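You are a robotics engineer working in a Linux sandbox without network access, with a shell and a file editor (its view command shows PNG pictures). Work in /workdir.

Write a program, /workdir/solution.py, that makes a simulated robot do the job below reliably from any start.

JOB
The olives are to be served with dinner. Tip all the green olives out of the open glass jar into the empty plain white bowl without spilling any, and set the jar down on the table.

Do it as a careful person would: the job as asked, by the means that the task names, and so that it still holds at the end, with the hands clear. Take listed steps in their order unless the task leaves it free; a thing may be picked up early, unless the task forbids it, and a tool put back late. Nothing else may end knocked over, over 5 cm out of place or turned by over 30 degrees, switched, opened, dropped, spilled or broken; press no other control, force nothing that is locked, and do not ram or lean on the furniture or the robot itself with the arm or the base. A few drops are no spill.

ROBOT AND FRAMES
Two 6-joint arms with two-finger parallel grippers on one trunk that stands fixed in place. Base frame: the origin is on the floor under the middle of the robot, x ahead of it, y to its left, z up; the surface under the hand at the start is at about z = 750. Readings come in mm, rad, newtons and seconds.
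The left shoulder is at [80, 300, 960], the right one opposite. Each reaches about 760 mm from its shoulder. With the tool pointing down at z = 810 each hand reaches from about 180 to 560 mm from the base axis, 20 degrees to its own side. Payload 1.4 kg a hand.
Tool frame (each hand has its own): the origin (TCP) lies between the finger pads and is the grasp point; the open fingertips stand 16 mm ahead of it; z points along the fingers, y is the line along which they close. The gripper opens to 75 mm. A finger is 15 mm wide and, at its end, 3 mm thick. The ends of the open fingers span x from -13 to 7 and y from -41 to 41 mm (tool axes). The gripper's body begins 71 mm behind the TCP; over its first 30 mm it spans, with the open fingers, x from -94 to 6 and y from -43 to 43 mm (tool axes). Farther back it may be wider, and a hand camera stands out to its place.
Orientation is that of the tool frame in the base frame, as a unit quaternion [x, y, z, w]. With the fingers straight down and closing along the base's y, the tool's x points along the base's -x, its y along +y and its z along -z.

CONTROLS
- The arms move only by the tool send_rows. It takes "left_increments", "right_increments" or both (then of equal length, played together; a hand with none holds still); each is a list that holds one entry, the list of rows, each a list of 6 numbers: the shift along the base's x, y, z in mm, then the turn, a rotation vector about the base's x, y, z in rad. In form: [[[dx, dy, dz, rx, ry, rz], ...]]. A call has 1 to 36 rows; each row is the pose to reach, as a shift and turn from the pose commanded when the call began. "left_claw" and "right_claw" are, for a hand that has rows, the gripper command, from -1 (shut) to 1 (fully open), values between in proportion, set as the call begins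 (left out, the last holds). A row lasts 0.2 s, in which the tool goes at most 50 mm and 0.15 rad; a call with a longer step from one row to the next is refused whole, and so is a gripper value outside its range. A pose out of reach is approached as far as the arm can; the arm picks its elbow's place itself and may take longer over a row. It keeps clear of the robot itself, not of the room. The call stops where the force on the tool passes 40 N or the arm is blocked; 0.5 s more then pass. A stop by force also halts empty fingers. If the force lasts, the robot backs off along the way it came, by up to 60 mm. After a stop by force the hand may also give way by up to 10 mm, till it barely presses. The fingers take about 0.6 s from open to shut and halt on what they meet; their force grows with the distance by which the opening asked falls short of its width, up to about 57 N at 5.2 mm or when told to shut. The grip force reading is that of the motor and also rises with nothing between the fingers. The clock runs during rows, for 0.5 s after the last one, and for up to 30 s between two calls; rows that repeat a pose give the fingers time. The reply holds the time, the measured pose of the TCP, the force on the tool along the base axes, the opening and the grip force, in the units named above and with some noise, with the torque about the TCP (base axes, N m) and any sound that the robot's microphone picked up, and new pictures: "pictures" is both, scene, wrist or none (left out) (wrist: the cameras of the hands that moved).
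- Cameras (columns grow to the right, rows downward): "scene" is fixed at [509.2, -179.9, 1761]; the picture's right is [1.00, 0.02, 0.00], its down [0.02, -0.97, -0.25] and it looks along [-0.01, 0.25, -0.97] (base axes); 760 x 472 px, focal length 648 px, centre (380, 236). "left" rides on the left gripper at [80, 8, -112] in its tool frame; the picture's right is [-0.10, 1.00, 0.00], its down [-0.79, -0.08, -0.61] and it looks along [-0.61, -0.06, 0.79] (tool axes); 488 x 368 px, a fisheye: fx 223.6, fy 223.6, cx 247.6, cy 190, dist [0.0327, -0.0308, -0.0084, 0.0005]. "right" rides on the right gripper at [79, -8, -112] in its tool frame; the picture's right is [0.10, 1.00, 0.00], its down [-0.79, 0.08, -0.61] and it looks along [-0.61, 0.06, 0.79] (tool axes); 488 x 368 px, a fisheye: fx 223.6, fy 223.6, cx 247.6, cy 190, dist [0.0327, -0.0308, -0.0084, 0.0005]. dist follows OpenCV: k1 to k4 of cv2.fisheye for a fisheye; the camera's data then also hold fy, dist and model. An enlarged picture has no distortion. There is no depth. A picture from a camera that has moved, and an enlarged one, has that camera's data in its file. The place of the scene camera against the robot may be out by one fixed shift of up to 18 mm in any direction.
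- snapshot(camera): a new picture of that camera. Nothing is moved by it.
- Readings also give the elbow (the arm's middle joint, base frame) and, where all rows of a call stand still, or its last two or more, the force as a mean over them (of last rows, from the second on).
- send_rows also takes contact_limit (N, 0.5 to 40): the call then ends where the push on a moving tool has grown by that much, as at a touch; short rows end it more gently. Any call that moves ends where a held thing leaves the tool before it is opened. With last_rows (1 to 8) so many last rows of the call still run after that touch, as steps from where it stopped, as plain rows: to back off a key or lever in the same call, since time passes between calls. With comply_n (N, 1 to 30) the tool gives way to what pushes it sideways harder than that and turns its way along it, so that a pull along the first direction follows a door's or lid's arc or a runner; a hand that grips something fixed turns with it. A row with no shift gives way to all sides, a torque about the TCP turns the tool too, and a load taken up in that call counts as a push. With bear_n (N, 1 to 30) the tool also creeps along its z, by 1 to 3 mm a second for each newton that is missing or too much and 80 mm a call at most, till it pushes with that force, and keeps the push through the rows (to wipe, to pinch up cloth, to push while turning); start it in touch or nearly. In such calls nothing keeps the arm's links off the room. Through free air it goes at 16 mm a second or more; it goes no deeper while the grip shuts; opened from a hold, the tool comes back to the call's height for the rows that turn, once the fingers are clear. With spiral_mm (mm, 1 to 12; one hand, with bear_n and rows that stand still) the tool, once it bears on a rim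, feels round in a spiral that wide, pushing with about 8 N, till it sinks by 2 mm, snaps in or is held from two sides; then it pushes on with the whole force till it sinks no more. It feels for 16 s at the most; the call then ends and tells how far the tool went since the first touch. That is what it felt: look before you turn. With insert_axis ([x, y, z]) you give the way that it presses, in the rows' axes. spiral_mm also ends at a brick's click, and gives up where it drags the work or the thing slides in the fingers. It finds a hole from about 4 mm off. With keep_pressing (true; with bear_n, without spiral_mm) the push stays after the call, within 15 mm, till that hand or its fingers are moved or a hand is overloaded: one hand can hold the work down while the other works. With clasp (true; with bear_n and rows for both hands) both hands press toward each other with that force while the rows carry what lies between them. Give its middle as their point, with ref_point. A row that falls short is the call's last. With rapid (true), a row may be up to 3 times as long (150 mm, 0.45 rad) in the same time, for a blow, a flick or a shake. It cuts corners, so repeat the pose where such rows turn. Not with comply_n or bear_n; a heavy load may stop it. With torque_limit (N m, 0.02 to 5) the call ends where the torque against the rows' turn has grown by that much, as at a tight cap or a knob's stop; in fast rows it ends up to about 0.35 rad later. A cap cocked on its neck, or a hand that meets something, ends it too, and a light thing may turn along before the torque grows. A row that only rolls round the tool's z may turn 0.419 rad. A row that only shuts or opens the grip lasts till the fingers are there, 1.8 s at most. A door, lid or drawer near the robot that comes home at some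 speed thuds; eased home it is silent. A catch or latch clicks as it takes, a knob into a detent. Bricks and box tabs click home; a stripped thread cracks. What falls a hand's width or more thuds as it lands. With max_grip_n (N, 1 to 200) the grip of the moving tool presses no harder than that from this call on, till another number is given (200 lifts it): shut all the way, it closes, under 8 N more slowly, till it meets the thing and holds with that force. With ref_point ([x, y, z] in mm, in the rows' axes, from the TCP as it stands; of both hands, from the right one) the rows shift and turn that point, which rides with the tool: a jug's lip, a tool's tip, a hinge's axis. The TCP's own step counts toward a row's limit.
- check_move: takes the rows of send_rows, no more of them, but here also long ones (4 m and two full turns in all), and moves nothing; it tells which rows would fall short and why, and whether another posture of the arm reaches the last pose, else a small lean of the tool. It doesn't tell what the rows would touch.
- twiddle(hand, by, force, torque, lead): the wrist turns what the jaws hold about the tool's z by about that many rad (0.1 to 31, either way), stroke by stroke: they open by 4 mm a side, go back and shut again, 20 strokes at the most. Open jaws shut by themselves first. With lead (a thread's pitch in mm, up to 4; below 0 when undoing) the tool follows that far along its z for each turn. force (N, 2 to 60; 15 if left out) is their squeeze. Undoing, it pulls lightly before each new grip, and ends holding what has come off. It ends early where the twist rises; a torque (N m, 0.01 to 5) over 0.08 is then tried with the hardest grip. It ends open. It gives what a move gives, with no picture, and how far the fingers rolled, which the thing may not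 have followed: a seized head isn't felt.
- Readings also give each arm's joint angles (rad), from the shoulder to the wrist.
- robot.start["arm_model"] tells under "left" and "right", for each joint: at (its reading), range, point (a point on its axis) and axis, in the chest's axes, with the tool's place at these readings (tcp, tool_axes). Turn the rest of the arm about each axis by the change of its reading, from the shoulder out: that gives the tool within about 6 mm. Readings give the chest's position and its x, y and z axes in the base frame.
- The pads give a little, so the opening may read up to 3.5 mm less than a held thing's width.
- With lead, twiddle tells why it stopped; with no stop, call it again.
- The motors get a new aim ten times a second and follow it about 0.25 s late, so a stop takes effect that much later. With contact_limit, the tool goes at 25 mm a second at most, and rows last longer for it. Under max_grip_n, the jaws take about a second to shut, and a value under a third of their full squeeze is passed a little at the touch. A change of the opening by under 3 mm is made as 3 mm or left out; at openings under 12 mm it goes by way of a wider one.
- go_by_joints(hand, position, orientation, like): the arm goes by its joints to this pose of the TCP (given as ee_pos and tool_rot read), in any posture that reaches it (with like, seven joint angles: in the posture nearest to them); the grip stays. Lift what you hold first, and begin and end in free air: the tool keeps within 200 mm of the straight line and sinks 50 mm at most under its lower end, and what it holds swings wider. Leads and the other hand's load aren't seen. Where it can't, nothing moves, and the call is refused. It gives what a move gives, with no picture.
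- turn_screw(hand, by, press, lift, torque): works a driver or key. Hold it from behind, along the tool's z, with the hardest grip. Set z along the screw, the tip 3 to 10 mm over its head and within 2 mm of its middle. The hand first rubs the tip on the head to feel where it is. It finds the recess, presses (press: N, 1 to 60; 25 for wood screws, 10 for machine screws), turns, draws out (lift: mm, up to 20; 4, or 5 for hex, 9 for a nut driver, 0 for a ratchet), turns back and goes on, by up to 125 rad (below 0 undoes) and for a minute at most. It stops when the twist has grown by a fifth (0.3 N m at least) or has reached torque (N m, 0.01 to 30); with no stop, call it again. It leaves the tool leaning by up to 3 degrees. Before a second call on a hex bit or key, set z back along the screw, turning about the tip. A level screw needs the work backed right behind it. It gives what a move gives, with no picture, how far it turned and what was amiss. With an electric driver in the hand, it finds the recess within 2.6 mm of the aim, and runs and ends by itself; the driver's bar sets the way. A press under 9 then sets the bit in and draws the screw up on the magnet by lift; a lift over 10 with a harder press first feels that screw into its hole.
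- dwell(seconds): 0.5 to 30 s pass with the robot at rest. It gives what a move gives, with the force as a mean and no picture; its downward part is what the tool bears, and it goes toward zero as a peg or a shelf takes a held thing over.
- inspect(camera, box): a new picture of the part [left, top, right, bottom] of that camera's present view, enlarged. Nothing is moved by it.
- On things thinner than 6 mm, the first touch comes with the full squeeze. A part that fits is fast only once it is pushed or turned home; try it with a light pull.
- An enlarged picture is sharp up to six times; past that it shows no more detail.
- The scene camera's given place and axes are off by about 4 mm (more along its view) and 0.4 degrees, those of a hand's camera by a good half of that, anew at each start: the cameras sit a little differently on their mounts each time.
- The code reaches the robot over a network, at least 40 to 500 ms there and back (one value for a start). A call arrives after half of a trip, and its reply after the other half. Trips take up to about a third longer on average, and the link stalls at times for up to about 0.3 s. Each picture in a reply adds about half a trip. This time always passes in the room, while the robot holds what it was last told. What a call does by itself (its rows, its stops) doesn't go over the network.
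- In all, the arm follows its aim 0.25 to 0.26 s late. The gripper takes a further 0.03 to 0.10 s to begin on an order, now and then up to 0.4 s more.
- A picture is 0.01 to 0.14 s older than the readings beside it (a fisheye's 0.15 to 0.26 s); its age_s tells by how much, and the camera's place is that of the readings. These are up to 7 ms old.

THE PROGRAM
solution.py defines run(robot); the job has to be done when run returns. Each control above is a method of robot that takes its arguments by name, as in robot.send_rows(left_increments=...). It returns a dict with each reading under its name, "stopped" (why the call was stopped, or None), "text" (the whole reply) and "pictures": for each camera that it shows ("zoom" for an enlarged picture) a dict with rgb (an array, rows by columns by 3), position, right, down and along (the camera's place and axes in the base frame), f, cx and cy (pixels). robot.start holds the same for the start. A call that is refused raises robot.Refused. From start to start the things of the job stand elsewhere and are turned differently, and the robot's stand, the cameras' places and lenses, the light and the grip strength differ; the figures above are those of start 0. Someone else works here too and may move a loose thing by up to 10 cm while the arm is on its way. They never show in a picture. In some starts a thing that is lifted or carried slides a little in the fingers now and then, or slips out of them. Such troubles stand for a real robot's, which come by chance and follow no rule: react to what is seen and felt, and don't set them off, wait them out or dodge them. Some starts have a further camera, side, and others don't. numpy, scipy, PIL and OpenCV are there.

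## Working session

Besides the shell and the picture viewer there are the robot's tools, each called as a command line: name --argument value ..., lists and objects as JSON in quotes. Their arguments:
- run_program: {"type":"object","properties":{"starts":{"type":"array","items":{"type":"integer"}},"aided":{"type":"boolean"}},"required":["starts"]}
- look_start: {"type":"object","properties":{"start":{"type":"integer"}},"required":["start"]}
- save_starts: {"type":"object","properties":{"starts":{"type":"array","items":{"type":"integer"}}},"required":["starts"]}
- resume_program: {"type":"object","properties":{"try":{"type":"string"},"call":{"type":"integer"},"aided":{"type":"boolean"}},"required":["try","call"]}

Start 0 reads:
clock: 0.0
left_ee_pos: [398.6, 302.6, 885.7]
left_tool_rot: [0.0, 1.0, 0.003, 0.004]
left_contact_force: [-0.9, -0.1, -0.5]
left_moment: [0.0, -0.03, 0.01]
left_finger_gap: 74.9
left_gripper_force: 0.0
left_joint angles: [-0.005, 0.464, 0.0, 1.625, 1.044, 1.576, -0.005]
left_elbow: [197.8, 301.0, 1196.1]
right_ee_pos: [397.7, -302.9, 884.6]
right_tool_rot: [0.0, 1.0, -0.004, 0.002]
right_contact_force: [-1.1, 0.1, -0.2]
right_moment: [0.01, 0.01, 0.04]
right_finger_gap: 74.9
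right_gripper_force: 0.1
right_joint angles: [-0.003, 0.468, 0.0, 1.627, 1.044, 1.58, -0.003]
right_elbow: [199.1, -300.9, 1196.1]
chest position: [0.1, 0.0, 960.2]
chest axes: [[1.0, 0.0, 0.0], [0.0, 1.0, 0.0], [0.0, 0.0, 1.0]]
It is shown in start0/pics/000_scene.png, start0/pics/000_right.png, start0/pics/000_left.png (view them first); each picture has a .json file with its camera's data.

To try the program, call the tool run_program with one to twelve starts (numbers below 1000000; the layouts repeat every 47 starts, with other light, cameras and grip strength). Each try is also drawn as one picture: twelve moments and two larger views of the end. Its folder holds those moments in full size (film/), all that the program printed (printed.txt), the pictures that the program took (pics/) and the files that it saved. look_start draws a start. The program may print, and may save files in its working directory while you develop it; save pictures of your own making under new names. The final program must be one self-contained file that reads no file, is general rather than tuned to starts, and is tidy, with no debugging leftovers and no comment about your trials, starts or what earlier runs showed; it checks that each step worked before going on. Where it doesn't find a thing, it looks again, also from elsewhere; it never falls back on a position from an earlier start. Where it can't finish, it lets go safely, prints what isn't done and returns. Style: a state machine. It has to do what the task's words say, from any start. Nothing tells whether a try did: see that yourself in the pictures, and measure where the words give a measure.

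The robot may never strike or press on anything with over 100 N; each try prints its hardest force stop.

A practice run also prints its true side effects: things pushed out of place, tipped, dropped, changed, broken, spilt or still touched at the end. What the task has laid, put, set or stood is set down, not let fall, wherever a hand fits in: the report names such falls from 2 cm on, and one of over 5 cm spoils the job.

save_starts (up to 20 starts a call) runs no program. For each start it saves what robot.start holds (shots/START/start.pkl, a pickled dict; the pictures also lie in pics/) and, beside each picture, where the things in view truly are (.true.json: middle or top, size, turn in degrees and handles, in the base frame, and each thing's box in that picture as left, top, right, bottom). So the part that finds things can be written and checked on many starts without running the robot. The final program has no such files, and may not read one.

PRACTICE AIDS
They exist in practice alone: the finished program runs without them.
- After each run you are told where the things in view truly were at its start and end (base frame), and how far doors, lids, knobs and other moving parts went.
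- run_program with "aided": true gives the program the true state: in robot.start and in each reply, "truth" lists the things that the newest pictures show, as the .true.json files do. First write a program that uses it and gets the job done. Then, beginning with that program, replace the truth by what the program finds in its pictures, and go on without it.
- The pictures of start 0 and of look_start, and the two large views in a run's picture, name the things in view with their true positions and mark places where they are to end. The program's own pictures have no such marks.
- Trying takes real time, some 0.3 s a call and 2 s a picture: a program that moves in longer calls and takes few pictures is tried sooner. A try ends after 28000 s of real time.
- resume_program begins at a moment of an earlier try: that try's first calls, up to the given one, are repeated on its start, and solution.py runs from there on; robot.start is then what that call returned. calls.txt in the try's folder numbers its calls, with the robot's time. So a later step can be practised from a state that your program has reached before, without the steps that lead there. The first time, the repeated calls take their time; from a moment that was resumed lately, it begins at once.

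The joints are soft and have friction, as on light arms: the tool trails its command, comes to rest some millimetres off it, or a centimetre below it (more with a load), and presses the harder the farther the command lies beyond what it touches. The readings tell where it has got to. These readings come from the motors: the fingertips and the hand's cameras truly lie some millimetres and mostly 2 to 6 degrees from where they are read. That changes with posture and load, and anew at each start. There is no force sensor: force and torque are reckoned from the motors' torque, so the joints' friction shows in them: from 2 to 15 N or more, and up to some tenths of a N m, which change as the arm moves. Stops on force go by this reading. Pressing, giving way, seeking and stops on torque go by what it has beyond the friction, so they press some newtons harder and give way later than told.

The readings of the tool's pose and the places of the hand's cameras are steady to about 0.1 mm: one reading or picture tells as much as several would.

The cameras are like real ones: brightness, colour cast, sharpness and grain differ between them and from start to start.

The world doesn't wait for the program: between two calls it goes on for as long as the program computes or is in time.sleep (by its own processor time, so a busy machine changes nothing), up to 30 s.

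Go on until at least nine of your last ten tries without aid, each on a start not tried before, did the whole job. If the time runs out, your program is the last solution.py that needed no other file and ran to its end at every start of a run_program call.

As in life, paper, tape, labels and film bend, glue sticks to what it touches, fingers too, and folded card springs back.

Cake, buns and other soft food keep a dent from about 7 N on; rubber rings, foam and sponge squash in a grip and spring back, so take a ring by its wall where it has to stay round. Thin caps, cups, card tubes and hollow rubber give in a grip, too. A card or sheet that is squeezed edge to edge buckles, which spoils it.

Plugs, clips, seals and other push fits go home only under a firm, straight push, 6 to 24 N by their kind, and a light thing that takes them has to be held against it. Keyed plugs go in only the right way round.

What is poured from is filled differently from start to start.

```bash
cd /workdir; ls -laR . | head -50; cat start0/pics/*.json; nproc; free -g; python3 -c "import cv2,numpy,scipy;print(cv2.__version__,numpy.__version__,scipy.__version__)"; pip list 2>/dev/null
```

```text
.:
total 16
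drwxr-xr-x  4 agent agent 4096 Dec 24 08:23 .
drwxr-xr-x 22 root  root  4096 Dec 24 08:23 ..
drwxr-xr-x  2 agent agent 4096 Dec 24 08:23 pics
drwxr-xr-x  3 agent agent 4096 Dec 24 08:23 start0

./pics:
total 8
drwxr-xr-x 2 agent agent 4096 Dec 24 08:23 .
drwxr-xr-x 4 agent agent 4096 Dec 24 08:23 ..

./start0:
total 12
drwxr-xr-x 3 agent agent 4096 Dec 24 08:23 .
drwxr-xr-x 4 agent agent 4096 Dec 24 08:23 ..
drwxr-xr-x 2 agent agent 4096 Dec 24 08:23 pics

./start0/pics:
total 1148
drwxr-xr-x 2 agent agent   4096 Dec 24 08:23 .
drwxr-xr-x 3 agent agent   4096 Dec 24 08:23 ..
-rw-r--r-- 1 agent agent    273 Jan  1  1970 000_left.json
-rw-r--r-- 1 agent agent 262774 Jan  1  1970 000_left.png
-rw-r--r-- 1 agent agent    273 Jan  1  1970 000_right.json
-rw-r--r-- 1 agent agent 280883 Jan  1  1970 000_right.png
-rw-r--r-- 1 agent agent    193 Jan  1  1970 000_scene.json
-rw-r--r-- 1 agent agent 605275 Jan  1  1970 000_scene.png
{"position": [317.7, 309.8, 997.1], "right": [0.0974, 0.9952, 0.0051], "down": [0.7823, -0.0797, 0.6178], "along": [0.6153, -0.0562, -0.7863], "f": 223.6, "cx": 247.6, "cy": 190.0, "fy": 223.6, "dist": [0.0327, -0.0308, -0.0084, 0.0005], "model": "fisheye", "age_s": 0.167}{"position": [317.7, -310.1, 995.1], "right": [-0.0982, 0.9951, -0.0098], "down": [0.785, 0.0835, 0.6138], "along": [0.6116, 0.0527, -0.7894], "f": 223.6, "cx": 247.6, "cy": 190.0, "fy": 223.6, "dist": [0.0327, -0.0308, -0.0084, 0.0005], "model": "fisheye", "age_s": 0.229}{"position": [509.2, -179.9, 1761.0], "right": [0.9998, 0.0198, 0.0], "down": [0.0191, -0.9674, -0.2526], "along": [-0.005, 0.2526, -0.9676], "f": 648.4, "cx": 380.0, "cy": 236.0, "age_s": 0.1}2
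               total        used        free      shared  buff/cache   available
Mem:               3           0           3           0           0           3
Swap:              0           0           0
4.12.0 2.3.5 1.16.1
```

View /workdir/start0/pics/000_scene.png

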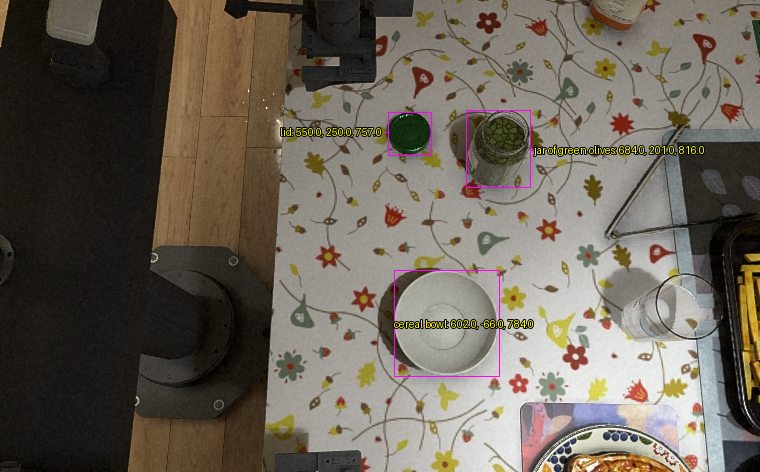

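View /workdir/start0/pics/000_right.png

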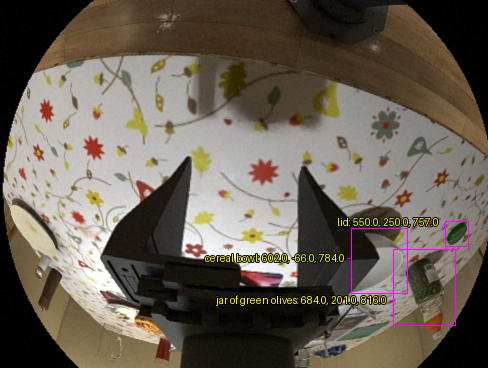

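View /workdir/start0/pics/000_left.png

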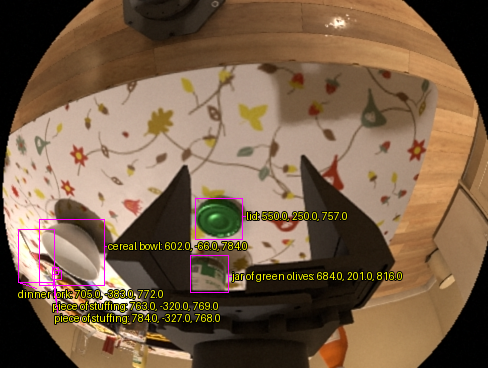

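save_starts --starts '[0,1,2,3,4,5,6,7,8,9,10,11,12,13,14,15,16,17,18,19]'

```text
shots/0: start.pkl, pics/000_scene.true.json, pics/000_right.true.json, pics/000_left.true.json
shots/1: start.pkl, pics/000_scene.true.json, pics/000_right.true.json, pics/000_left.true.json, pics/000_side.true.json
shots/2: start.pkl, pics/000_scene.true.json, pics/000_right.true.json, pics/000_left.true.json, pics/000_side.true.json
shots/3: start.pkl, pics/000_scene.true.json, pics/000_right.true.json, pics/000_left.true.json, pics/000_side.true.json
shots/4: start.pkl, pics/000_scene.true.json, pics/000_right.true.json, pics/000_left.true.json, pics/000_side.true.json
shots/5: start.pkl, pics/000_scene.true.json, pics/000_right.true.json, pics/000_left.true.json
shots/6: start.pkl, pics/000_scene.true.json, pics/000_right.true.json, pics/000_left.true.json
shots/7: start.pkl, pics/000_scene.true.json, pics/000_right.true.json, pics/000_left.true.json
shots/8: start.pkl, pics/000_scene.true.json, pics/000_right.true.json, pics/000_left.true.json, pics/000_side.true.json
shots/9: start.pkl, pics/000_scene.true.json, pics/000_right.true.json, pics/000_left.true.json, pics/000_side.true.json
shots/10: start.pkl, pics/000_scene.true.json, pics/000_right.true.json, pics/000_left.true.json, pics/000_side.true.json
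shots/11: start.pkl, pics/000_scene.true.json, pics/000_right.true.json, pics/000_left.true.json, pics/000_side.true.json
shots/12: start.pkl, pics/000_scene.true.json, pics/000_right.true.json, pics/000_left.true.json, pics/000_side.true.json
shots/13: start.pkl, pics/000_scene.true.json, pics/000_right.true.json, pics/000_left.true.json, pics/000_side.true.json
shots/14: start.pkl, pics/000_scene.true.json, pics/000_right.true.json, pics/000_left.true.json, pics/000_side.true.json
shots/15: start.pkl, pics/000_scene.true.json, pics/000_right.true.json, pics/000_left.true.json, pics/000_side.true.json
shots/16: start.pkl, pics/000_scene.true.json, pics/000_right.true.json, pics/000_left.true.json
shots/17: start.pkl, pics/000_scene.true.json, pics/000_right.true.json, pics/000_left.true.json
shots/18: start.pkl, pics/000_scene.true.json, pics/000_right.true.json, pics/000_left.true.json, pics/000_side.true.json
shots/19: start.pkl, pics/000_scene.true.json, pics/000_right.true.json, pics/000_left.true.json, pics/000_side.true.json
```

```bash
cd /workdir; ls shots/1 shots/1/pics; cat shots/1/pics/000_scene.true.json; echo; cat shots/1/pics/000_side.true.json; echo; python3 -c "
import pickle,numpy as np
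d=pickle.load(open('shots/1/start.pkl','rb'))
for k,v in d.items():
    if k=='pictures':
        for c,p in v.items():
            print(c,{a:(b.shape if a=='rgb' else b) for a,b in p.items()})
    else: print(k,repr(v))
"
```

```text
shots/1:
pics
start.pkl

shots/1/pics:
000_left.json
000_left.png
000_left.true.json
000_right.json
000_right.png
000_right.true.json
000_scene.json
000_scene.png
000_scene.true.json
000_side.json
000_side.png
000_side.true.json
{"time_s": 0.0, "things": [{"name": "jar of green olives", "centre": [676.0, 103.0, 816.0], "size": [84.0, 84.0, 133.0], "yaw": -160.0, "tilt": 0, "foot_top_z": [750.0, 883.0], "box": [334, 364, 396, 435]}, {"name": "cereal bowl", "centre": [673.0, -111.0, 784.0], "size": [150.0, 148.0, 68.0], "yaw": 55.0, "tilt": 0, "foot_top_z": [750.0, 818.0], "box": [244, 229, 344, 324]}, {"name": "lid", "centre": [500.0, 200.0, 757.0], "size": [72.0, 71.0, 14.0], "yaw": -90.0, "tilt": 0, "foot_top_z": [750.0, 764.0], "box": [477, 375, 526, 425]}, {"name": "dinner fork", "centre": [655.0, -433.0, 772.0], "size": [200.0, 26.0, 14.0], "yaw": 19.0, "tilt": 10, "foot_top_z": [749.0, 795.0], "box": [169, 98, 261, 165]}, {"name": "piece of stuffing", "centre": [713.0, -370.0, 769.0], "size": [20.0, 18.0, 13.0], "yaw": -51.0, "tilt": 15, "foot_top_z": [760.0, 779.0], "box": [197, 167, 210, 179]}, {"name": "piece of stuffing", "centre": [734.0, -377.0, 768.0], "size": [25.0, 20.0, 15.0], "yaw": -90.0, "tilt": 0, "foot_top_z": [761.0, 776.0]}, {"name": "place mat", "centre": [781.0, -376.0, 752.0], "size": [302.0, 229.0, 4.0], "yaw": -90.0, "tilt": 0, "foot_top_z": [750.0, 754.0], "box": [73, 102, 266, 297]}, {"name": "dinner plate", "centre": [790.0, -384.0, 765.0], "size": [261.0, 257.0, 22.0], "yaw": -90.0, "tilt": 0, "foot_top_z":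 [754.0, 776.0], "box": [77, 119, 235, 259]}, {"name": "stuffed squash", "centre": [803.0, -339.0, 783.0], "corners": [[879.0, -327.0, 790.0], [730.0, -301.0, 788.0], [727.0, -355.0, 777.0], [860.0, -380.0, 788.0]], "top_z": 808.0, "box": [108, 172, 210, 240]}]}
{"time_s": 0.0, "things": [{"name": "jar of green olives", "centre": [676.0, 103.0, 816.0], "size": [84.0, 84.0, 133.0], "yaw": -160.0, "tilt": 0, "foot_top_z": [750.0, 883.0], "box": [342, 140, 374, 184]}, {"name": "cereal bowl", "centre": [673.0, -111.0, 784.0], "size": [150.0, 148.0, 68.0], "yaw": 55.0, "tilt": 0, "foot_top_z": [750.0, 818.0], "box": [345, 209, 404, 267]}, {"name": "lid", "centre": [500.0, 200.0, 757.0], "size": [72.0, 71.0, 14.0], "yaw": -90.0, "tilt": 0, "foot_top_z": [750.0, 764.0], "box": [276, 138, 302, 163]}, {"name": "dinner fork", "centre": [655.0, -433.0, 772.0], "size": [200.0, 26.0, 14.0], "yaw": 19.0, "tilt": 10, "foot_top_z": [749.0, 795.0], "box": [384, 347, 435, 379]}, {"name": "piece of stuffing", "centre": [713.0, -370.0, 769.0], "size": [20.0, 18.0, 13.0], "yaw": -51.0, "tilt": 15, "foot_top_z": [760.0, 779.0], "box": [408, 336, 417, 346]}, {"name": "piece of stuffing", "centre": [734.0, -377.0, 768.0], "size": [25.0, 20.0, 15.0], "yaw": -90.0, "tilt": 0, "foot_top_z": [761.0, 776.0], "box": [418, 337, 426, 348]}, {"name": "place mat", "centre": [781.0, -376.0, 752.0], "size": [302.0, 229.0, 4.0], "yaw": -90.0, "tilt": 0, "foot_top_z": [750.0, 754.0], "box": [381, 270, 500, 380]}, {"name": "dinner plate", "centre": [790.0, -384.0, 765.0], "size": [261.0, 257.0, 22.0], "yaw": -90.0, "tilt": 0, "foot_top_z": [754.0, 776.0], "box": [392, 285, 502, 380]}, {"name": "stuffed squash", "centre": [803.0, -339.0, 783.0], "corners": [[879.0, -327.0, 790.0], [730.0, -301.0, 788.0], [727.0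, -355.0, 777.0], [860.0, -380.0, 788.0]], "top_z": 808.0, "box": [412, 299, 481, 341]}]}
stopped None
text 'clock: 0.0\nleft_ee_pos: [399.9, 299.5, 893.5]\nleft_tool_rot: [0.005, 1.0, 0.003, 0.006]\nleft_contact_force: [0.3, -0.6, 0.2]\nleft_moment: [0.06, 0.01, 0.01]\nleft_finger_gap: 74.9\nleft_gripper_force: 0.2\nleft_joint angles: [0.005, 0.457, 0.0, 1.604, 1.068, 1.576, -0.005]\nleft_elbow: [196.9, 299.0, 1197.0]\nright_ee_pos: [399.9, -299.7, 885.3]\nright_tool_rot: [-0.004, 1.0, -0.003, -0.001]\nright_contact_force: [0.2, 0.9, -0.1]\nright_moment: [-0.01, 0.0, 0.01]\nright_finger_gap: 74.9\nright_gripper_force: 0.2\nright_joint angles: [0.005, 0.48, 0.0, 1.607, 1.058, 1.578, -0.005]\nright_elbow: [202.0, -299.2, 1194.0]\nchest position: [-0.1, -0.1, 960.0]\nchest axes: [[1.0, 0.0, 0.0], [0.0, 1.0, 0.0], [0.0, 0.0, 1.0]]'
clock 0.0
left_ee_pos [399.9, 299.5, 893.5]
left_tool_rot [0.005, 1.0, 0.003, 0.006]
left_contact_force [0.3, -0.6, 0.2]
left_moment [0.06, 0.01, 0.01]
left_finger_gap 74.9
left_gripper_force 0.2
left_joint angles [0.005, 0.457, 0.0, 1.604, 1.068, 1.576, -0.005]
left_elbow [196.9, 299.0, 1197.0]
right_ee_pos [399.9, -299.7, 885.3]
right_tool_rot [-0.004, 1.0, -0.003, -0.001]
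right_contact_force [0.2, 0.9, -0.1]
right_moment [-0.01, 0.0, 0.01]
right_finger_gap 74.9
right_gripper_force 0.2
right_joint angles [0.005, 0.48, 0.0, 1.607, 1.058, 1.578, -0.005]
right_elbow [202.0, -299.2, 1194.0]
chest position [-0.1, -0.1, 960.0]
chest axes [[1.0, 0.0, 0.0], [0.0, 1.0, 0.0], [0.0, 0.0, 1.0]]
scene {'position': array([ 748.1,  236.3, 1745. ]), 'right': array([-0.8532,  0.5215,  0.    ]), 'down': array([ 0.4779,  0.782 , -0.4001]), 'along': array([-0.2087, -0.3414, -0.9165]), 'f': 648.4, 'cx': 380.0, 'cy': 236.0, 'age_s': 0.019, 'rgb': (472, 760, 3)}
right {'position': array([ 320.8, -307.3,  996.3]), 'right': array([-0.1069,  0.9943, -0.007 ]), 'down': array([0.7866, 0.0888, 0.6111]), 'along': array([ 0.6081,  0.0599, -0.7915]), 'f': 223.6, 'cx': 247.6, 'cy': 190.0, 'fy': 223.6, 'dist': array([ 0.0327, -0.0308, -0.0084,  0.0005]), 'model': 'fisheye', 'age_s': 0.204, 'rgb': (368, 488, 3)}
left {'position': array([ 319.2,  307.9, 1004.6]), 'right': array([0.1078, 0.9941, 0.0062]), 'down': array([ 0.7781, -0.0883,  0.6218]), 'along': array([ 0.6187, -0.0622, -0.7831]), 'f': 223.6, 'cx': 247.6, 'cy': 190.0, 'fy': 223.6, 'dist': array([ 0.0327, -0.0308, -0.0084,  0.0005]), 'model': 'fisheye', 'age_s': 0.228, 'rgb': (368, 488, 3)}
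side {'position': array([ 506.4, -404.6, 2071.4]), 'right': array([ 0.9807, -0.1953,  0.    ]), 'down': array([-0.1833, -0.9205, -0.3451]), 'along': array([ 0.0674,  0.3385, -0.9385]), 'f': 503.4, 'cx': 331.5, 'cy': 186.0, 'fy': 502.2, 'dist': array([ 0.0936, -0.0178, -0.0013,  0.0007,  0.    ]), 'model': 'radial', 'age_s': 0.023, 'rgb': (376, 664, 3)}
arm_model {'left': {'at': [0.00471, 0.45745, 0.0, 1.60448, 1.06797, 1.57586, -0.00576], 'range': [[-2.58309, 3.01942], [-1.53589, 2.05949], [0.0, 0.0], [0.03491, 3.05433], [-1.53589, 1.53589], [0.03491, 3.10669], [-2.05949, 2.05949]], 'point': [[60.0, 300.0, -40.9], [80.0, 299.9, 0.0], [80.0, 299.9, 0.0], [196.6, 299.3, 236.9], [440.9, 298.2, 174.2], [481.3, 298.0, 100.6], [442.2, 298.4, 64.9]], 'axis': [[0.0, 0.0, -1.0], [0.0047, 1.0, 0.0], [0.0, 0.0, 0.0], [0.0047, 1.0, 0.0], [0.0047, 1.0, 0.0], [0.9999, -0.0047, 0.0115], [-0.0116, -0.0049, 0.9999]], 'slides': [False, False, False, False, False, False, False], 'tcp': [399.7, 299.5, -66.6], 'tool_axes': [[-0.9999, 0.0105, -0.0115], [0.0105, 0.9999, 0.0051], [0.0116, 0.0049, -0.9999]]}, 'right': {'at': [0.00471, 0.47979, 0.0, 1.60727, 1.05697, 1.57743, -0.00471], 'range': [[-2.58309, 3.01942], [-1.53589, 2.05949], [0.0, 0.0], [0.03491, 3.05433], [-1.53589, 1.53589], [0.03491, 3.10669], [-2.05949, 2.05949]], 'point': [[60.0, -300.0, -40.9], [80.0, -299.9, 0.0], [80.0, -299.9, 0.0], [201.8, -299.3, 234.2], [444.5, -298.2, 165.4], [483.9, -298.0, 91.3], [444.3, -298.4, 56.1]], 'axis': [[0.0, 0.0, 1.0], [-0.0047, 1.0, 0.0], [0.0, 0.0, 0.0], [-0.0047, 1.0, 0.0], [-0.0047, 1.0, 0.0], [-1.0, -0.0047, 0.0024], [-0.0024, -0.0066, -1.0]], 'slides': [False, False, False, False, False, False, False], 'tcp': [400.0, -299.7, -74.7], 'tool_axes': [[-1.0, -0.0094, 0.0024], [-0.0095, 0.9999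, -0.0066], [-0.0024, -0.0066, -1.0]]}}
```

save_starts --starts '[20,21,22,23,24,25,26,27,28,29,30,31,32,33,34,35,36,37,38,39]'

```text
shots/20: start.pkl, pics/000_scene.true.json, pics/000_right.true.json, pics/000_left.true.json
shots/21: start.pkl, pics/000_scene.true.json, pics/000_right.true.json, pics/000_left.true.json, pics/000_side.true.json
shots/22: start.pkl, pics/000_scene.true.json, pics/000_right.true.json, pics/000_left.true.json, pics/000_side.true.json
shots/23: start.pkl, pics/000_scene.true.json, pics/000_right.true.json, pics/000_left.true.json, pics/000_side.true.json
shots/24: start.pkl, pics/000_scene.true.json, pics/000_right.true.json, pics/000_left.true.json, pics/000_side.true.json
shots/25: start.pkl, pics/000_scene.true.json, pics/000_right.true.json, pics/000_left.true.json, pics/000_side.true.json
shots/26: start.pkl, pics/000_scene.true.json, pics/000_right.true.json, pics/000_left.true.json, pics/000_side.true.json
shots/27: start.pkl, pics/000_scene.true.json, pics/000_right.true.json, pics/000_left.true.json, pics/000_side.true.json
shots/28: start.pkl, pics/000_scene.true.json, pics/000_right.true.json, pics/000_left.true.json
shots/29: start.pkl, pics/000_scene.true.json, pics/000_right.true.json, pics/000_left.true.json, pics/000_side.true.json
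shots/30: start.pkl, pics/000_scene.true.json, pics/000_right.true.json, pics/000_left.true.json, pics/000_side.true.json
shots/31: start.pkl, pics/000_scene.true.json, pics/000_right.true.json, pics/000_left.true.json, pics/000_side.true.json
shots/32: start.pkl, pics/000_scene.true.json, pics/000_right.true.json, pics/000_left.true.json, pics/000_side.true.json
shots/33: start.pkl, pics/000_scene.true.json, pics/000_right.true.json, pics/000_left.true.json, pics/000_side.true.json
shots/34: start.pkl, pics/000_scene.true.json, pics/000_right.true.json, pics/000_left.true.json, pics/000_side.true.json
shots/35: start.pkl, pics/000_scene.true.json, pics/000_right.true.json, pics/000_left.true.json, pics/000_side.true.json
shots/36: start.pkl, pics/000_scene.true.json, pics/000_right.true.json, pics/000_left.true.json, pics/000_side.true.json
shots/37: start.pkl, pics/000_scene.true.json, pics/000_right.true.json, pics/000_left.true.json
shots/38: start.pkl, pics/000_scene.true.json, pics/000_right.true.json, pics/000_left.true.json, pics/000_side.true.json
shots/39: start.pkl, pics/000_scene.true.json, pics/000_right.true.json, pics/000_left.true.json, pics/000_side.true.json
```

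save_starts --starts '[40,41,42,43,44,45,46,47,48,49,50,51,52,53,54,55,56,57,58,59]'

```text
shots/40: start.pkl, pics/000_scene.true.json, pics/000_right.true.json, pics/000_left.true.json, pics/000_side.true.json
shots/41: start.pkl, pics/000_scene.true.json, pics/000_right.true.json, pics/000_left.true.json, pics/000_side.true.json
shots/42: start.pkl, pics/000_scene.true.json, pics/000_right.true.json, pics/000_left.true.json, pics/000_side.true.json
shots/43: start.pkl, pics/000_scene.true.json, pics/000_right.true.json, pics/000_left.true.json, pics/000_side.true.json
shots/44: start.pkl, pics/000_scene.true.json, pics/000_right.true.json, pics/000_left.true.json, pics/000_side.true.json
shots/45: start.pkl, pics/000_scene.true.json, pics/000_right.true.json, pics/000_left.true.json, pics/000_side.true.json
shots/46: start.pkl, pics/000_scene.true.json, pics/000_right.true.json, pics/000_left.true.json, pics/000_side.true.json
shots/47: start.pkl, pics/000_scene.true.json, pics/000_right.true.json, pics/000_left.true.json, pics/000_side.true.json
shots/48: start.pkl, pics/000_scene.true.json, pics/000_right.true.json, pics/000_left.true.json
shots/49: start.pkl, pics/000_scene.true.json, pics/000_right.true.json, pics/000_left.true.json, pics/000_side.true.json
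shots/50: start.pkl, pics/000_scene.true.json, pics/000_right.true.json, pics/000_left.true.json, pics/000_side.true.json
shots/51: start.pkl, pics/000_scene.true.json, pics/000_right.true.json, pics/000_left.true.json, pics/000_side.true.json
shots/52: start.pkl, pics/000_scene.true.json, pics/000_right.true.json, pics/000_left.true.json, pics/000_side.true.json
shots/53: start.pkl, pics/000_scene.true.json, pics/000_right.true.json, pics/000_left.true.json, pics/000_side.true.json
shots/54: start.pkl, pics/000_scene.true.json, pics/000_right.true.json, pics/000_left.true.json, pics/000_side.true.json
shots/55: start.pkl, pics/000_scene.true.json, pics/000_right.true.json, pics/000_left.true.json, pics/000_side.true.json
shots/56: start.pkl, pics/000_scene.true.json, pics/000_right.true.json, pics/000_left.true.json, pics/000_side.true.json
shots/57: start.pkl, pics/000_scene.true.json, pics/000_right.true.json, pics/000_left.true.json, pics/000_side.true.json
shots/58: start.pkl, pics/000_scene.true.json, pics/000_right.true.json, pics/000_left.true.json, pics/000_side.true.json
shots/59: start.pkl, pics/000_scene.true.json, pics/000_right.true.json, pics/000_left.true.json, pics/000_side.true.json
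```

```bash
cd /workdir; mkdir -p dev view; cat > dev/common.py <<'E'
import pickle,json,glob,os,numpy as np,cv2
def load(s):
    return pickle.load(open(f'/workdir/shots/{s}/start.pkl','rb'))
def truth(s):
    T={}
    for f in sorted(glob.glob(f'/workdir/shots/{s}/pics/*.true.json')):
        for t in json.load(open(f))['things']:
            T.setdefault(t['name'],t)
    return T
def starts(): return sorted(int(x) for x in os.listdir('/workdir/shots'))
def sheet(ims,cols,path,w=None):
    if w: ims=[cv2.resize(i,(w,int(i.shape[0]*w/i.shape[1])),interpolation=cv2.INTER_AREA) for i in ims]
    H=max(i.shape[0] for i in ims);W=max(i.shape[1] for i in ims)
    rows=(len(ims)+cols-1)//cols
    S=np.zeros((rows*H,cols*W,3),np.uint8)
    for k,i in enumerate(ims):
        S[k//cols*H:k//cols*H+i.shape[0],k%cols*W:k%cols*W+i.shape[1]]=i
    cv2.imwrite(path,S[:,:,::-1])
E
cat > dev/a.py <<'E'
from common import *
names=set()
for s in starts():
    d=load(s);T=truth(s);names|=set(T)
    j=T.get('jar of green olives');b=T.get('cereal bowl');l=T.get('lid')
    p=d['pictures']['scene']
    print(s,'J',j['centre'],j['size'],j['foot_top_z'],'B',b['centre'],b['size'],'L',l and l['centre'][:2],'cam',p['position'],p['f'],p['rgb'].shape[:2],p.get('model'))
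print(names)
for k in range(0,60,12):
    ims=[]
    for s in range(k,k+12):
        i=load(s)['pictures']['scene']['rgb'].copy();cv2.putText(i,str(s),(10,30),0,1,(255,0,255),2);ims.append(i)
    sheet(ims,3,f'/workdir/view/scene{k}.png',w=660)
E
cd dev; python3 a.py
```

```text
0 J [684.0, 201.0, 816.0] [84.0, 84.0, 133.0] [750.0, 883.0] B [602.0, -66.0, 784.0] [150.0, 148.0, 68.0] L [550.0, 250.0] cam [ 509.2 -179.9 1761. ] 648.4 (472, 760) None
1 J [676.0, 103.0, 816.0] [84.0, 84.0, 133.0] [750.0, 883.0] B [673.0, -111.0, 784.0] [150.0, 148.0, 68.0] L [500.0, 200.0] cam [ 748.1  236.3 1745. ] 648.4 (472, 760) None
2 J [485.0, 98.0, 816.0] [84.0, 84.0, 133.0] [750.0, 883.0] B [448.0, -74.0, 784.0] [150.0, 148.0, 68.0] L [500.0, 300.0] cam [ 643.3  339.7 1613.2] 648.4 (472, 760) None
3 J [534.0, 143.0, 816.0] [84.0, 84.0, 133.0] [750.0, 883.0] B [499.0, -116.0, 784.0] [150.0, 148.0, 68.0] L [550.0, 250.0] cam [  18.   -19.8 1465.1] 314.3 (472, 760) None
4 J [656.0, 54.0, 816.0] [84.0, 84.0, 133.0] [750.0, 883.0] B [591.0, -183.0, 784.0] [150.0, 148.0, 68.0] L [600.0, 250.0] cam [  43.8  -34.8 1497.7] 316.0 (472, 760) None
5 J [725.0, 100.0, 816.0] [84.0, 84.0, 133.0] [750.0, 883.0] B [564.0, -156.0, 784.0] [150.0, 148.0, 68.0] L [550.0, 250.0] cam [ 641.6   52.8 1776.7] 569.5 (472, 760) None
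6 J [598.0, 49.0, 816.0] [84.0, 84.0, 133.0] [750.0, 883.0] B [634.0, -247.0, 784.0] [150.0, 148.0, 68.0] L [600.0, 200.0] cam [ 642.3  -92.6 1816.2] 648.4 (472, 760) None
7 J [647.0, 96.0, 816.0] [84.0, 84.0, 133.0] [750.0, 883.0] B [562.0, -171.0, 784.0] [150.0, 148.0, 68.0] L [550.0, 300.0] cam [ 277.4   53.6 2115.1] 648.4 (472, 760) None
8 J [592.0, 191.0, 816.0] [84.0, 84.0, 133.0] [750.0, 883.0] B [517.0, -49.0, 784.0] [150.0, 148.0, 68.0] L [550.0, 300.0] cam [ 858.1  236.  1593.7] 548.0 (472, 760) None
9 J [636.0, 129.0, 816.0] [84.0, 84.0, 133.0] [750.0, 883.0] B [519.0, -104.0, 784.0] [150.0, 148.0, 68.0] L [550.0, 300.0] cam [  24.1  -29.9 1472.8] 287.6 (472, 760) None
10 J [702.0, 164.0, 816.0] [84.0, 84.0, 133.0] [750.0, 883.0] B [507.0, -67.0, 784.0] [150.0, 148.0, 68.0] L [550.0, 300.0] cam [  46.5   -5.7 1492. ] 365.7 (472, 760) None
11 J [428.0, 185.0, 816.0] [84.0, 84.0, 133.0] [750.0, 883.0] B [529.0, -78.0, 784.0] [150.0, 148.0, 68.0] L [500.0, 300.0] cam [ 145.3  -46.7 1715.4] 648.4 (472, 760) None
12 J [682.0, 105.0, 816.0] [84.0, 84.0, 133.0] [750.0, 883.0] B [538.0, -99.0, 784.0] [150.0, 148.0, 68.0] L [600.0, 250.0] cam [ 964.1   50.2 1618.4] 538.4 (472, 760) None
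13 J [583.0, 87.0, 816.0] [84.0, 84.0, 133.0] [750.0, 883.0] B [495.0, -140.0, 784.0] [150.0, 148.0, 68.0] L [550.0, 200.0] cam [ 317.7  -64.8 1749.7] 648.4 (472, 760) None
14 J [524.0, 81.0, 816.0] [84.0, 84.0, 133.0] [750.0, 883.0] B [500.0, -169.0, 784.0] [150.0, 148.0, 68.0] L [550.0, 250.0] cam [  34.9  -27.  1482.2] 365.5 (472, 760) None
15 J [628.0, 61.0, 816.0] [84.0, 84.0, 133.0] [750.0, 883.0] B [511.0, -141.0, 784.0] [150.0, 148.0, 68.0] L [550.0, 200.0] cam [ 922.   -80.4 1612.2] 575.2 (472, 760) None
16 J [489.0, 103.0, 816.0] [84.0, 84.0, 133.0] [750.0, 883.0] B [559.0, -152.0, 784.0] [150.0, 148.0, 68.0] L [500.0, 250.0] cam [ 353.5   28.8 1784.5] 617.9 (472, 760) None
17 J [712.0, 118.0, 816.0] [84.0, 84.0, 133.0] [750.0, 883.0] B [607.0, -143.0, 784.0] [150.0, 148.0, 68.0] L [550.0, 300.0] cam [ 598.   -68.2 1782.5] 648.4 (472, 760) None
18 J [596.0, 125.0, 816.0] [84.0, 84.0, 133.0] [750.0, 883.0] B [419.0, -86.0, 784.0] [150.0, 148.0, 68.0] L [500.0, 250.0] cam [ 840.9  -56.1 1610.3] 559.7 (472, 760) None
19 J [708.0, 153.0, 816.0] [84.0, 84.0, 133.0] [750.0, 883.0] B [660.0, -115.0, 784.0] [150.0, 148.0, 68.0] L [550.0, 200.0] cam [  50.3   -7.7 1498.1] 325.6 (472, 760) None
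20 J [684.0, 143.0, 816.0] [84.0, 84.0, 133.0] [750.0, 883.0] B [589.0, -110.0, 784.0] [150.0, 148.0, 68.0] L [550.0, 300.0] cam [ 615.6 -123.  1768.6] 631.2 (472, 760) None
21 J [701.0, 189.0, 816.0] [84.0, 84.0, 133.0] [750.0, 883.0] B [634.0, -25.0, 784.0] [150.0, 148.0, 68.0] L [550.0, 300.0] cam [ 321.1  182.  1728.8] 575.3 (472, 760) None
22 J [715.0, 105.0, 816.0] [84.0, 84.0, 133.0] [750.0, 883.0] B [514.0, -111.0, 784.0] [150.0, 148.0, 68.0] L [550.0, 250.0] cam [  35.6    8.  1478.6] 326.5 (472, 760) None
23 J [542.0, 20.0, 816.0] [84.0, 84.0, 133.0] [750.0, 883.0] B [526.0, -160.0, 784.0] [150.0, 148.0, 68.0] L [500.0, 250.0] cam [  39.6  -11.2 1483.5] 342.2 (472, 760) None
24 J [762.0, 128.0, 816.0] [84.0, 84.0, 133.0] [750.0, 883.0] B [607.0, -170.0, 784.0] [150.0, 148.0, 68.0] L [600.0, 250.0] cam [  35.2   -1.6 1477.9] 304.0 (472, 760) None
25 J [556.0, 157.0, 816.0] [84.0, 84.0, 133.0] [750.0, 883.0] B [595.0, -48.0, 784.0] [150.0, 148.0, 68.0] L [600.0, 300.0] cam [ 598.2  451.3 1614. ] 648.4 (472, 760) None
26 J [595.0, 22.0, 816.0] [84.0, 84.0, 133.0] [750.0, 883.0] B [567.0, -279.0, 784.0] [150.0, 148.0, 68.0] L [550.0, 200.0] cam [ 414.6   67.  1825.9] 648.4 (472, 760) None
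27 J [685.0, 198.0, 816.0] [84.0, 84.0, 133.0] [750.0, 883.0] B [591.0, 0.0, 784.0] [150.0, 148.0, 68.0] L [550.0, 250.0] cam [ 728.2  445.4 1616.5] 587.6 (472, 760) None
28 J [615.0, 122.0, 816.0] [84.0, 84.0, 133.0] [750.0, 883.0] B [617.0, -50.0, 784.0] [150.0, 148.0, 68.0] L [550.0, 250.0] cam [ 603.1  -26.9 1777. ] 648.4 (472, 760) None
29 J [613.0, 119.0, 816.0] [84.0, 84.0, 133.0] [750.0, 883.0] B [508.0, -95.0, 784.0] [150.0, 148.0, 68.0] L [550.0, 250.0] cam [  43.8   14.3 1489.4] 325.9 (472, 760) None
30 J [477.0, 59.0, 816.0] [84.0, 84.0, 133.0] [750.0, 883.0] B [601.0, -188.0, 784.0] [150.0, 148.0, 68.0] L [550.0, 250.0] cam [  40.5  -30.3 1490.5] 295.9 (472, 760) None
31 J [717.0, 176.0, 816.0] [84.0, 84.0, 133.0] [750.0, 883.0] B [535.0, -16.0, 784.0] [150.0, 148.0, 68.0] L [550.0, 300.0] cam [ 824.8  428.5 1569.5] 529.3 (472, 760) None
32 J [688.0, 0.0, 816.0] [84.0, 84.0, 133.0] [750.0, 883.0] B [539.0, -152.0, 784.0] [150.0, 148.0, 68.0] L [550.0, 200.0] cam [ 999.5   83.3 1592.3] 575.7 (472, 760) None
33 J [669.0, 153.0, 816.0] [84.0, 84.0, 133.0] [750.0, 883.0] B [452.0, -10.0, 784.0] [150.0, 148.0, 68.0] L [500.0, 250.0] cam [  22.1   12.6 1466.9] 296.4 (472, 760) None
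34 J [742.0, 97.0, 816.0] [84.0, 84.0, 133.0] [750.0, 883.0] B [486.0, -181.0, 784.0] [150.0, 148.0, 68.0] L [550.0, 250.0] cam [  31.3  -16.  1475.4] 307.6 (472, 760) None
35 J [599.0, 56.0, 816.0] [84.0, 84.0, 133.0] [750.0, 883.0] B [550.0, -203.0, 784.0] [150.0, 148.0, 68.0] L [600.0, 250.0] cam [  36.3  -27.1 1483.9] 340.3 (472, 760) None
36 J [422.0, 146.0, 816.0] [84.0, 84.0, 133.0] [750.0, 883.0] B [406.0, -77.0, 784.0] [150.0, 148.0, 68.0] L [500.0, 250.0] cam [ 749.2  216.6 1588.7] 617.6 (472, 760) None
37 J [591.0, 96.0, 816.0] [84.0, 84.0, 133.0] [750.0, 883.0] B [529.0, -229.0, 784.0] [150.0, 148.0, 68.0] L [550.0, 200.0] cam [ 285.3   47.9 1808. ] 648.4 (472, 760) None
38 J [744.0, 75.0, 816.0] [84.0, 84.0, 133.0] [750.0, 883.0] B [487.0, -99.0, 784.0] [150.0, 148.0, 68.0] L [550.0, 250.0] cam [  17.8  -29.1 1467.5] 290.5 (472, 760) None
39 J [665.0, 37.0, 816.0] [84.0, 84.0, 133.0] [750.0, 883.0] B [519.0, -197.0, 784.0] [150.0, 148.0, 68.0] L [600.0, 200.0] cam [ 967.2   79.1 1601.5] 552.5 (472, 760) None
40 J [707.0, 114.0, 816.0] [84.0, 84.0, 133.0] [750.0, 883.0] B [608.0, -100.0, 784.0] [150.0, 148.0, 68.0] L [600.0, 250.0] cam [1026.8   10.2 1634.5] 601.1 (472, 760) None
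41 J [741.0, 183.0, 816.0] [84.0, 84.0, 133.0] [750.0, 883.0] B [641.0, -187.0, 784.0] [150.0, 148.0, 68.0] L [600.0, 250.0] cam [  44.7  -39.1 1502.2] 325.1 (472, 760) None
42 J [740.0, 84.0, 816.0] [84.0, 84.0, 133.0] [750.0, 883.0] B [491.0, -132.0, 784.0] [150.0, 148.0, 68.0] L [550.0, 200.0] cam [1036.3  137.5 1556.6] 488.7 (472, 760) None
43 J [538.0, -50.0, 816.0] [84.0, 84.0, 133.0] [750.0, 883.0] B [561.0, -237.0, 784.0] [150.0, 148.0, 68.0] L [550.0, 200.0] cam [ 265.9   44.9 1801.2] 648.4 (472, 760) None
44 J [713.0, 55.0, 816.0] [84.0, 84.0, 133.0] [750.0, 883.0] B [545.0, -151.0, 784.0] [150.0, 148.0, 68.0] L [600.0, 200.0] cam [  27.7  -16.9 1472.3] 320.7 (472, 760) None
45 J [564.0, 126.0, 816.0] [84.0, 84.0, 133.0] [750.0, 883.0] B [769.0, -18.0, 784.0] [150.0, 148.0, 68.0] L [600.0, 300.0] cam [  47.7  -21.2 1497.3] 291.4 (472, 760) None
46 J [574.0, 82.0, 816.0] [84.0, 84.0, 133.0] [750.0, 883.0] B [606.0, -169.0, 784.0] [150.0, 148.0, 68.0] L [550.0, 250.0] cam [  50.1  -19.9 1501. ] 362.0 (472, 760) None
47 J [684.0, 201.0, 816.0] [84.0, 84.0, 133.0] [750.0, 883.0] B [602.0, -66.0, 784.0] [150.0, 148.0, 68.0] L [550.0, 250.0] cam [1004.9   72.1 1626.6] 604.9 (472, 760) None
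48 J [676.0, 103.0, 816.0] [84.0, 84.0, 133.0] [750.0, 883.0] B [673.0, -111.0, 784.0] [150.0, 148.0, 68.0] L [500.0, 200.0] cam [ 537.7   75.5 1791.9] 648.4 (472, 760) None
49 J [485.0, 98.0, 816.0] [84.0, 84.0, 133.0] [750.0, 883.0] B [448.0, -74.0, 784.0] [150.0, 148.0, 68.0] L [500.0, 300.0] cam [ 720.4  267.5 1603.5] 627.8 (472, 760) None
50 J [534.0, 143.0, 816.0] [84.0, 84.0, 133.0] [750.0, 883.0] B [499.0, -116.0, 784.0] [150.0, 148.0, 68.0] L [550.0, 250.0] cam [  42.2  -30.8 1493. ] 290.7 (472, 760) None
51 J [656.0, 54.0, 816.0] [84.0, 84.0, 133.0] [750.0, 883.0] B [591.0, -183.0, 784.0] [150.0, 148.0, 68.0] L [600.0, 250.0] cam [  43.     6.3 1487.3] 324.1 (472, 760) None
52 J [725.0, 100.0, 816.0] [84.0, 84.0, 133.0] [750.0, 883.0] B [564.0, -156.0, 784.0] [150.0, 148.0, 68.0] L [550.0, 250.0] cam [ 734.7  439.4 1620.4] 609.8 (472, 760) None
53 J [598.0, 49.0, 816.0] [84.0, 84.0, 133.0] [750.0, 883.0] B [634.0, -247.0, 784.0] [150.0, 148.0, 68.0] L [600.0, 200.0] cam [ 240.7 -115.7 1769.1] 648.4 (472, 760) None
54 J [647.0, 96.0, 816.0] [84.0, 84.0, 133.0] [750.0, 883.0] B [562.0, -171.0, 784.0] [150.0, 148.0, 68.0] L [550.0, 300.0] cam [ 313.7    3.1 1766.6] 648.4 (472, 760) None
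55 J [592.0, 191.0, 816.0] [84.0, 84.0, 133.0] [750.0, 883.0] B [517.0, -49.0, 784.0] [150.0, 148.0, 68.0] L [550.0, 300.0] cam [ 777.5  415.2 1544.9] 539.7 (472, 760) None
56 J [636.0, 129.0, 816.0] [84.0, 84.0, 133.0] [750.0, 883.0] B [519.0, -104.0, 784.0] [150.0, 148.0, 68.0] L [550.0, 300.0] cam [  23.6   19.5 1469.3] 375.6 (472, 760) None
57 J [702.0, 164.0, 816.0] [84.0, 84.0, 133.0] [750.0, 883.0] B [507.0, -67.0, 784.0] [150.0, 148.0, 68.0] L [550.0, 300.0] cam [  22.7   17.9 1468.3] 304.4 (472, 760) None
58 J [428.0, 185.0, 816.0] [84.0, 84.0, 133.0] [750.0, 883.0] B [529.0, -78.0, 784.0] [150.0, 148.0, 68.0] L [500.0, 300.0] cam [ 238.8  -70.5 1740.3] 648.4 (472, 760) None
59 J [682.0, 105.0, 816.0] [84.0, 84.0, 133.0] [750.0, 883.0] B [538.0, -99.0, 784.0] [150.0, 148.0, 68.0] L [600.0, 250.0] cam [ 537.4  198.5 1742.1] 648.4 (472, 760) None
{'dinner plate', 'stuffed squash', 'piece of stuffing', 'place mat', 'jar of green olives', 'dinner fork', 'cereal bowl', 'lid'}
```

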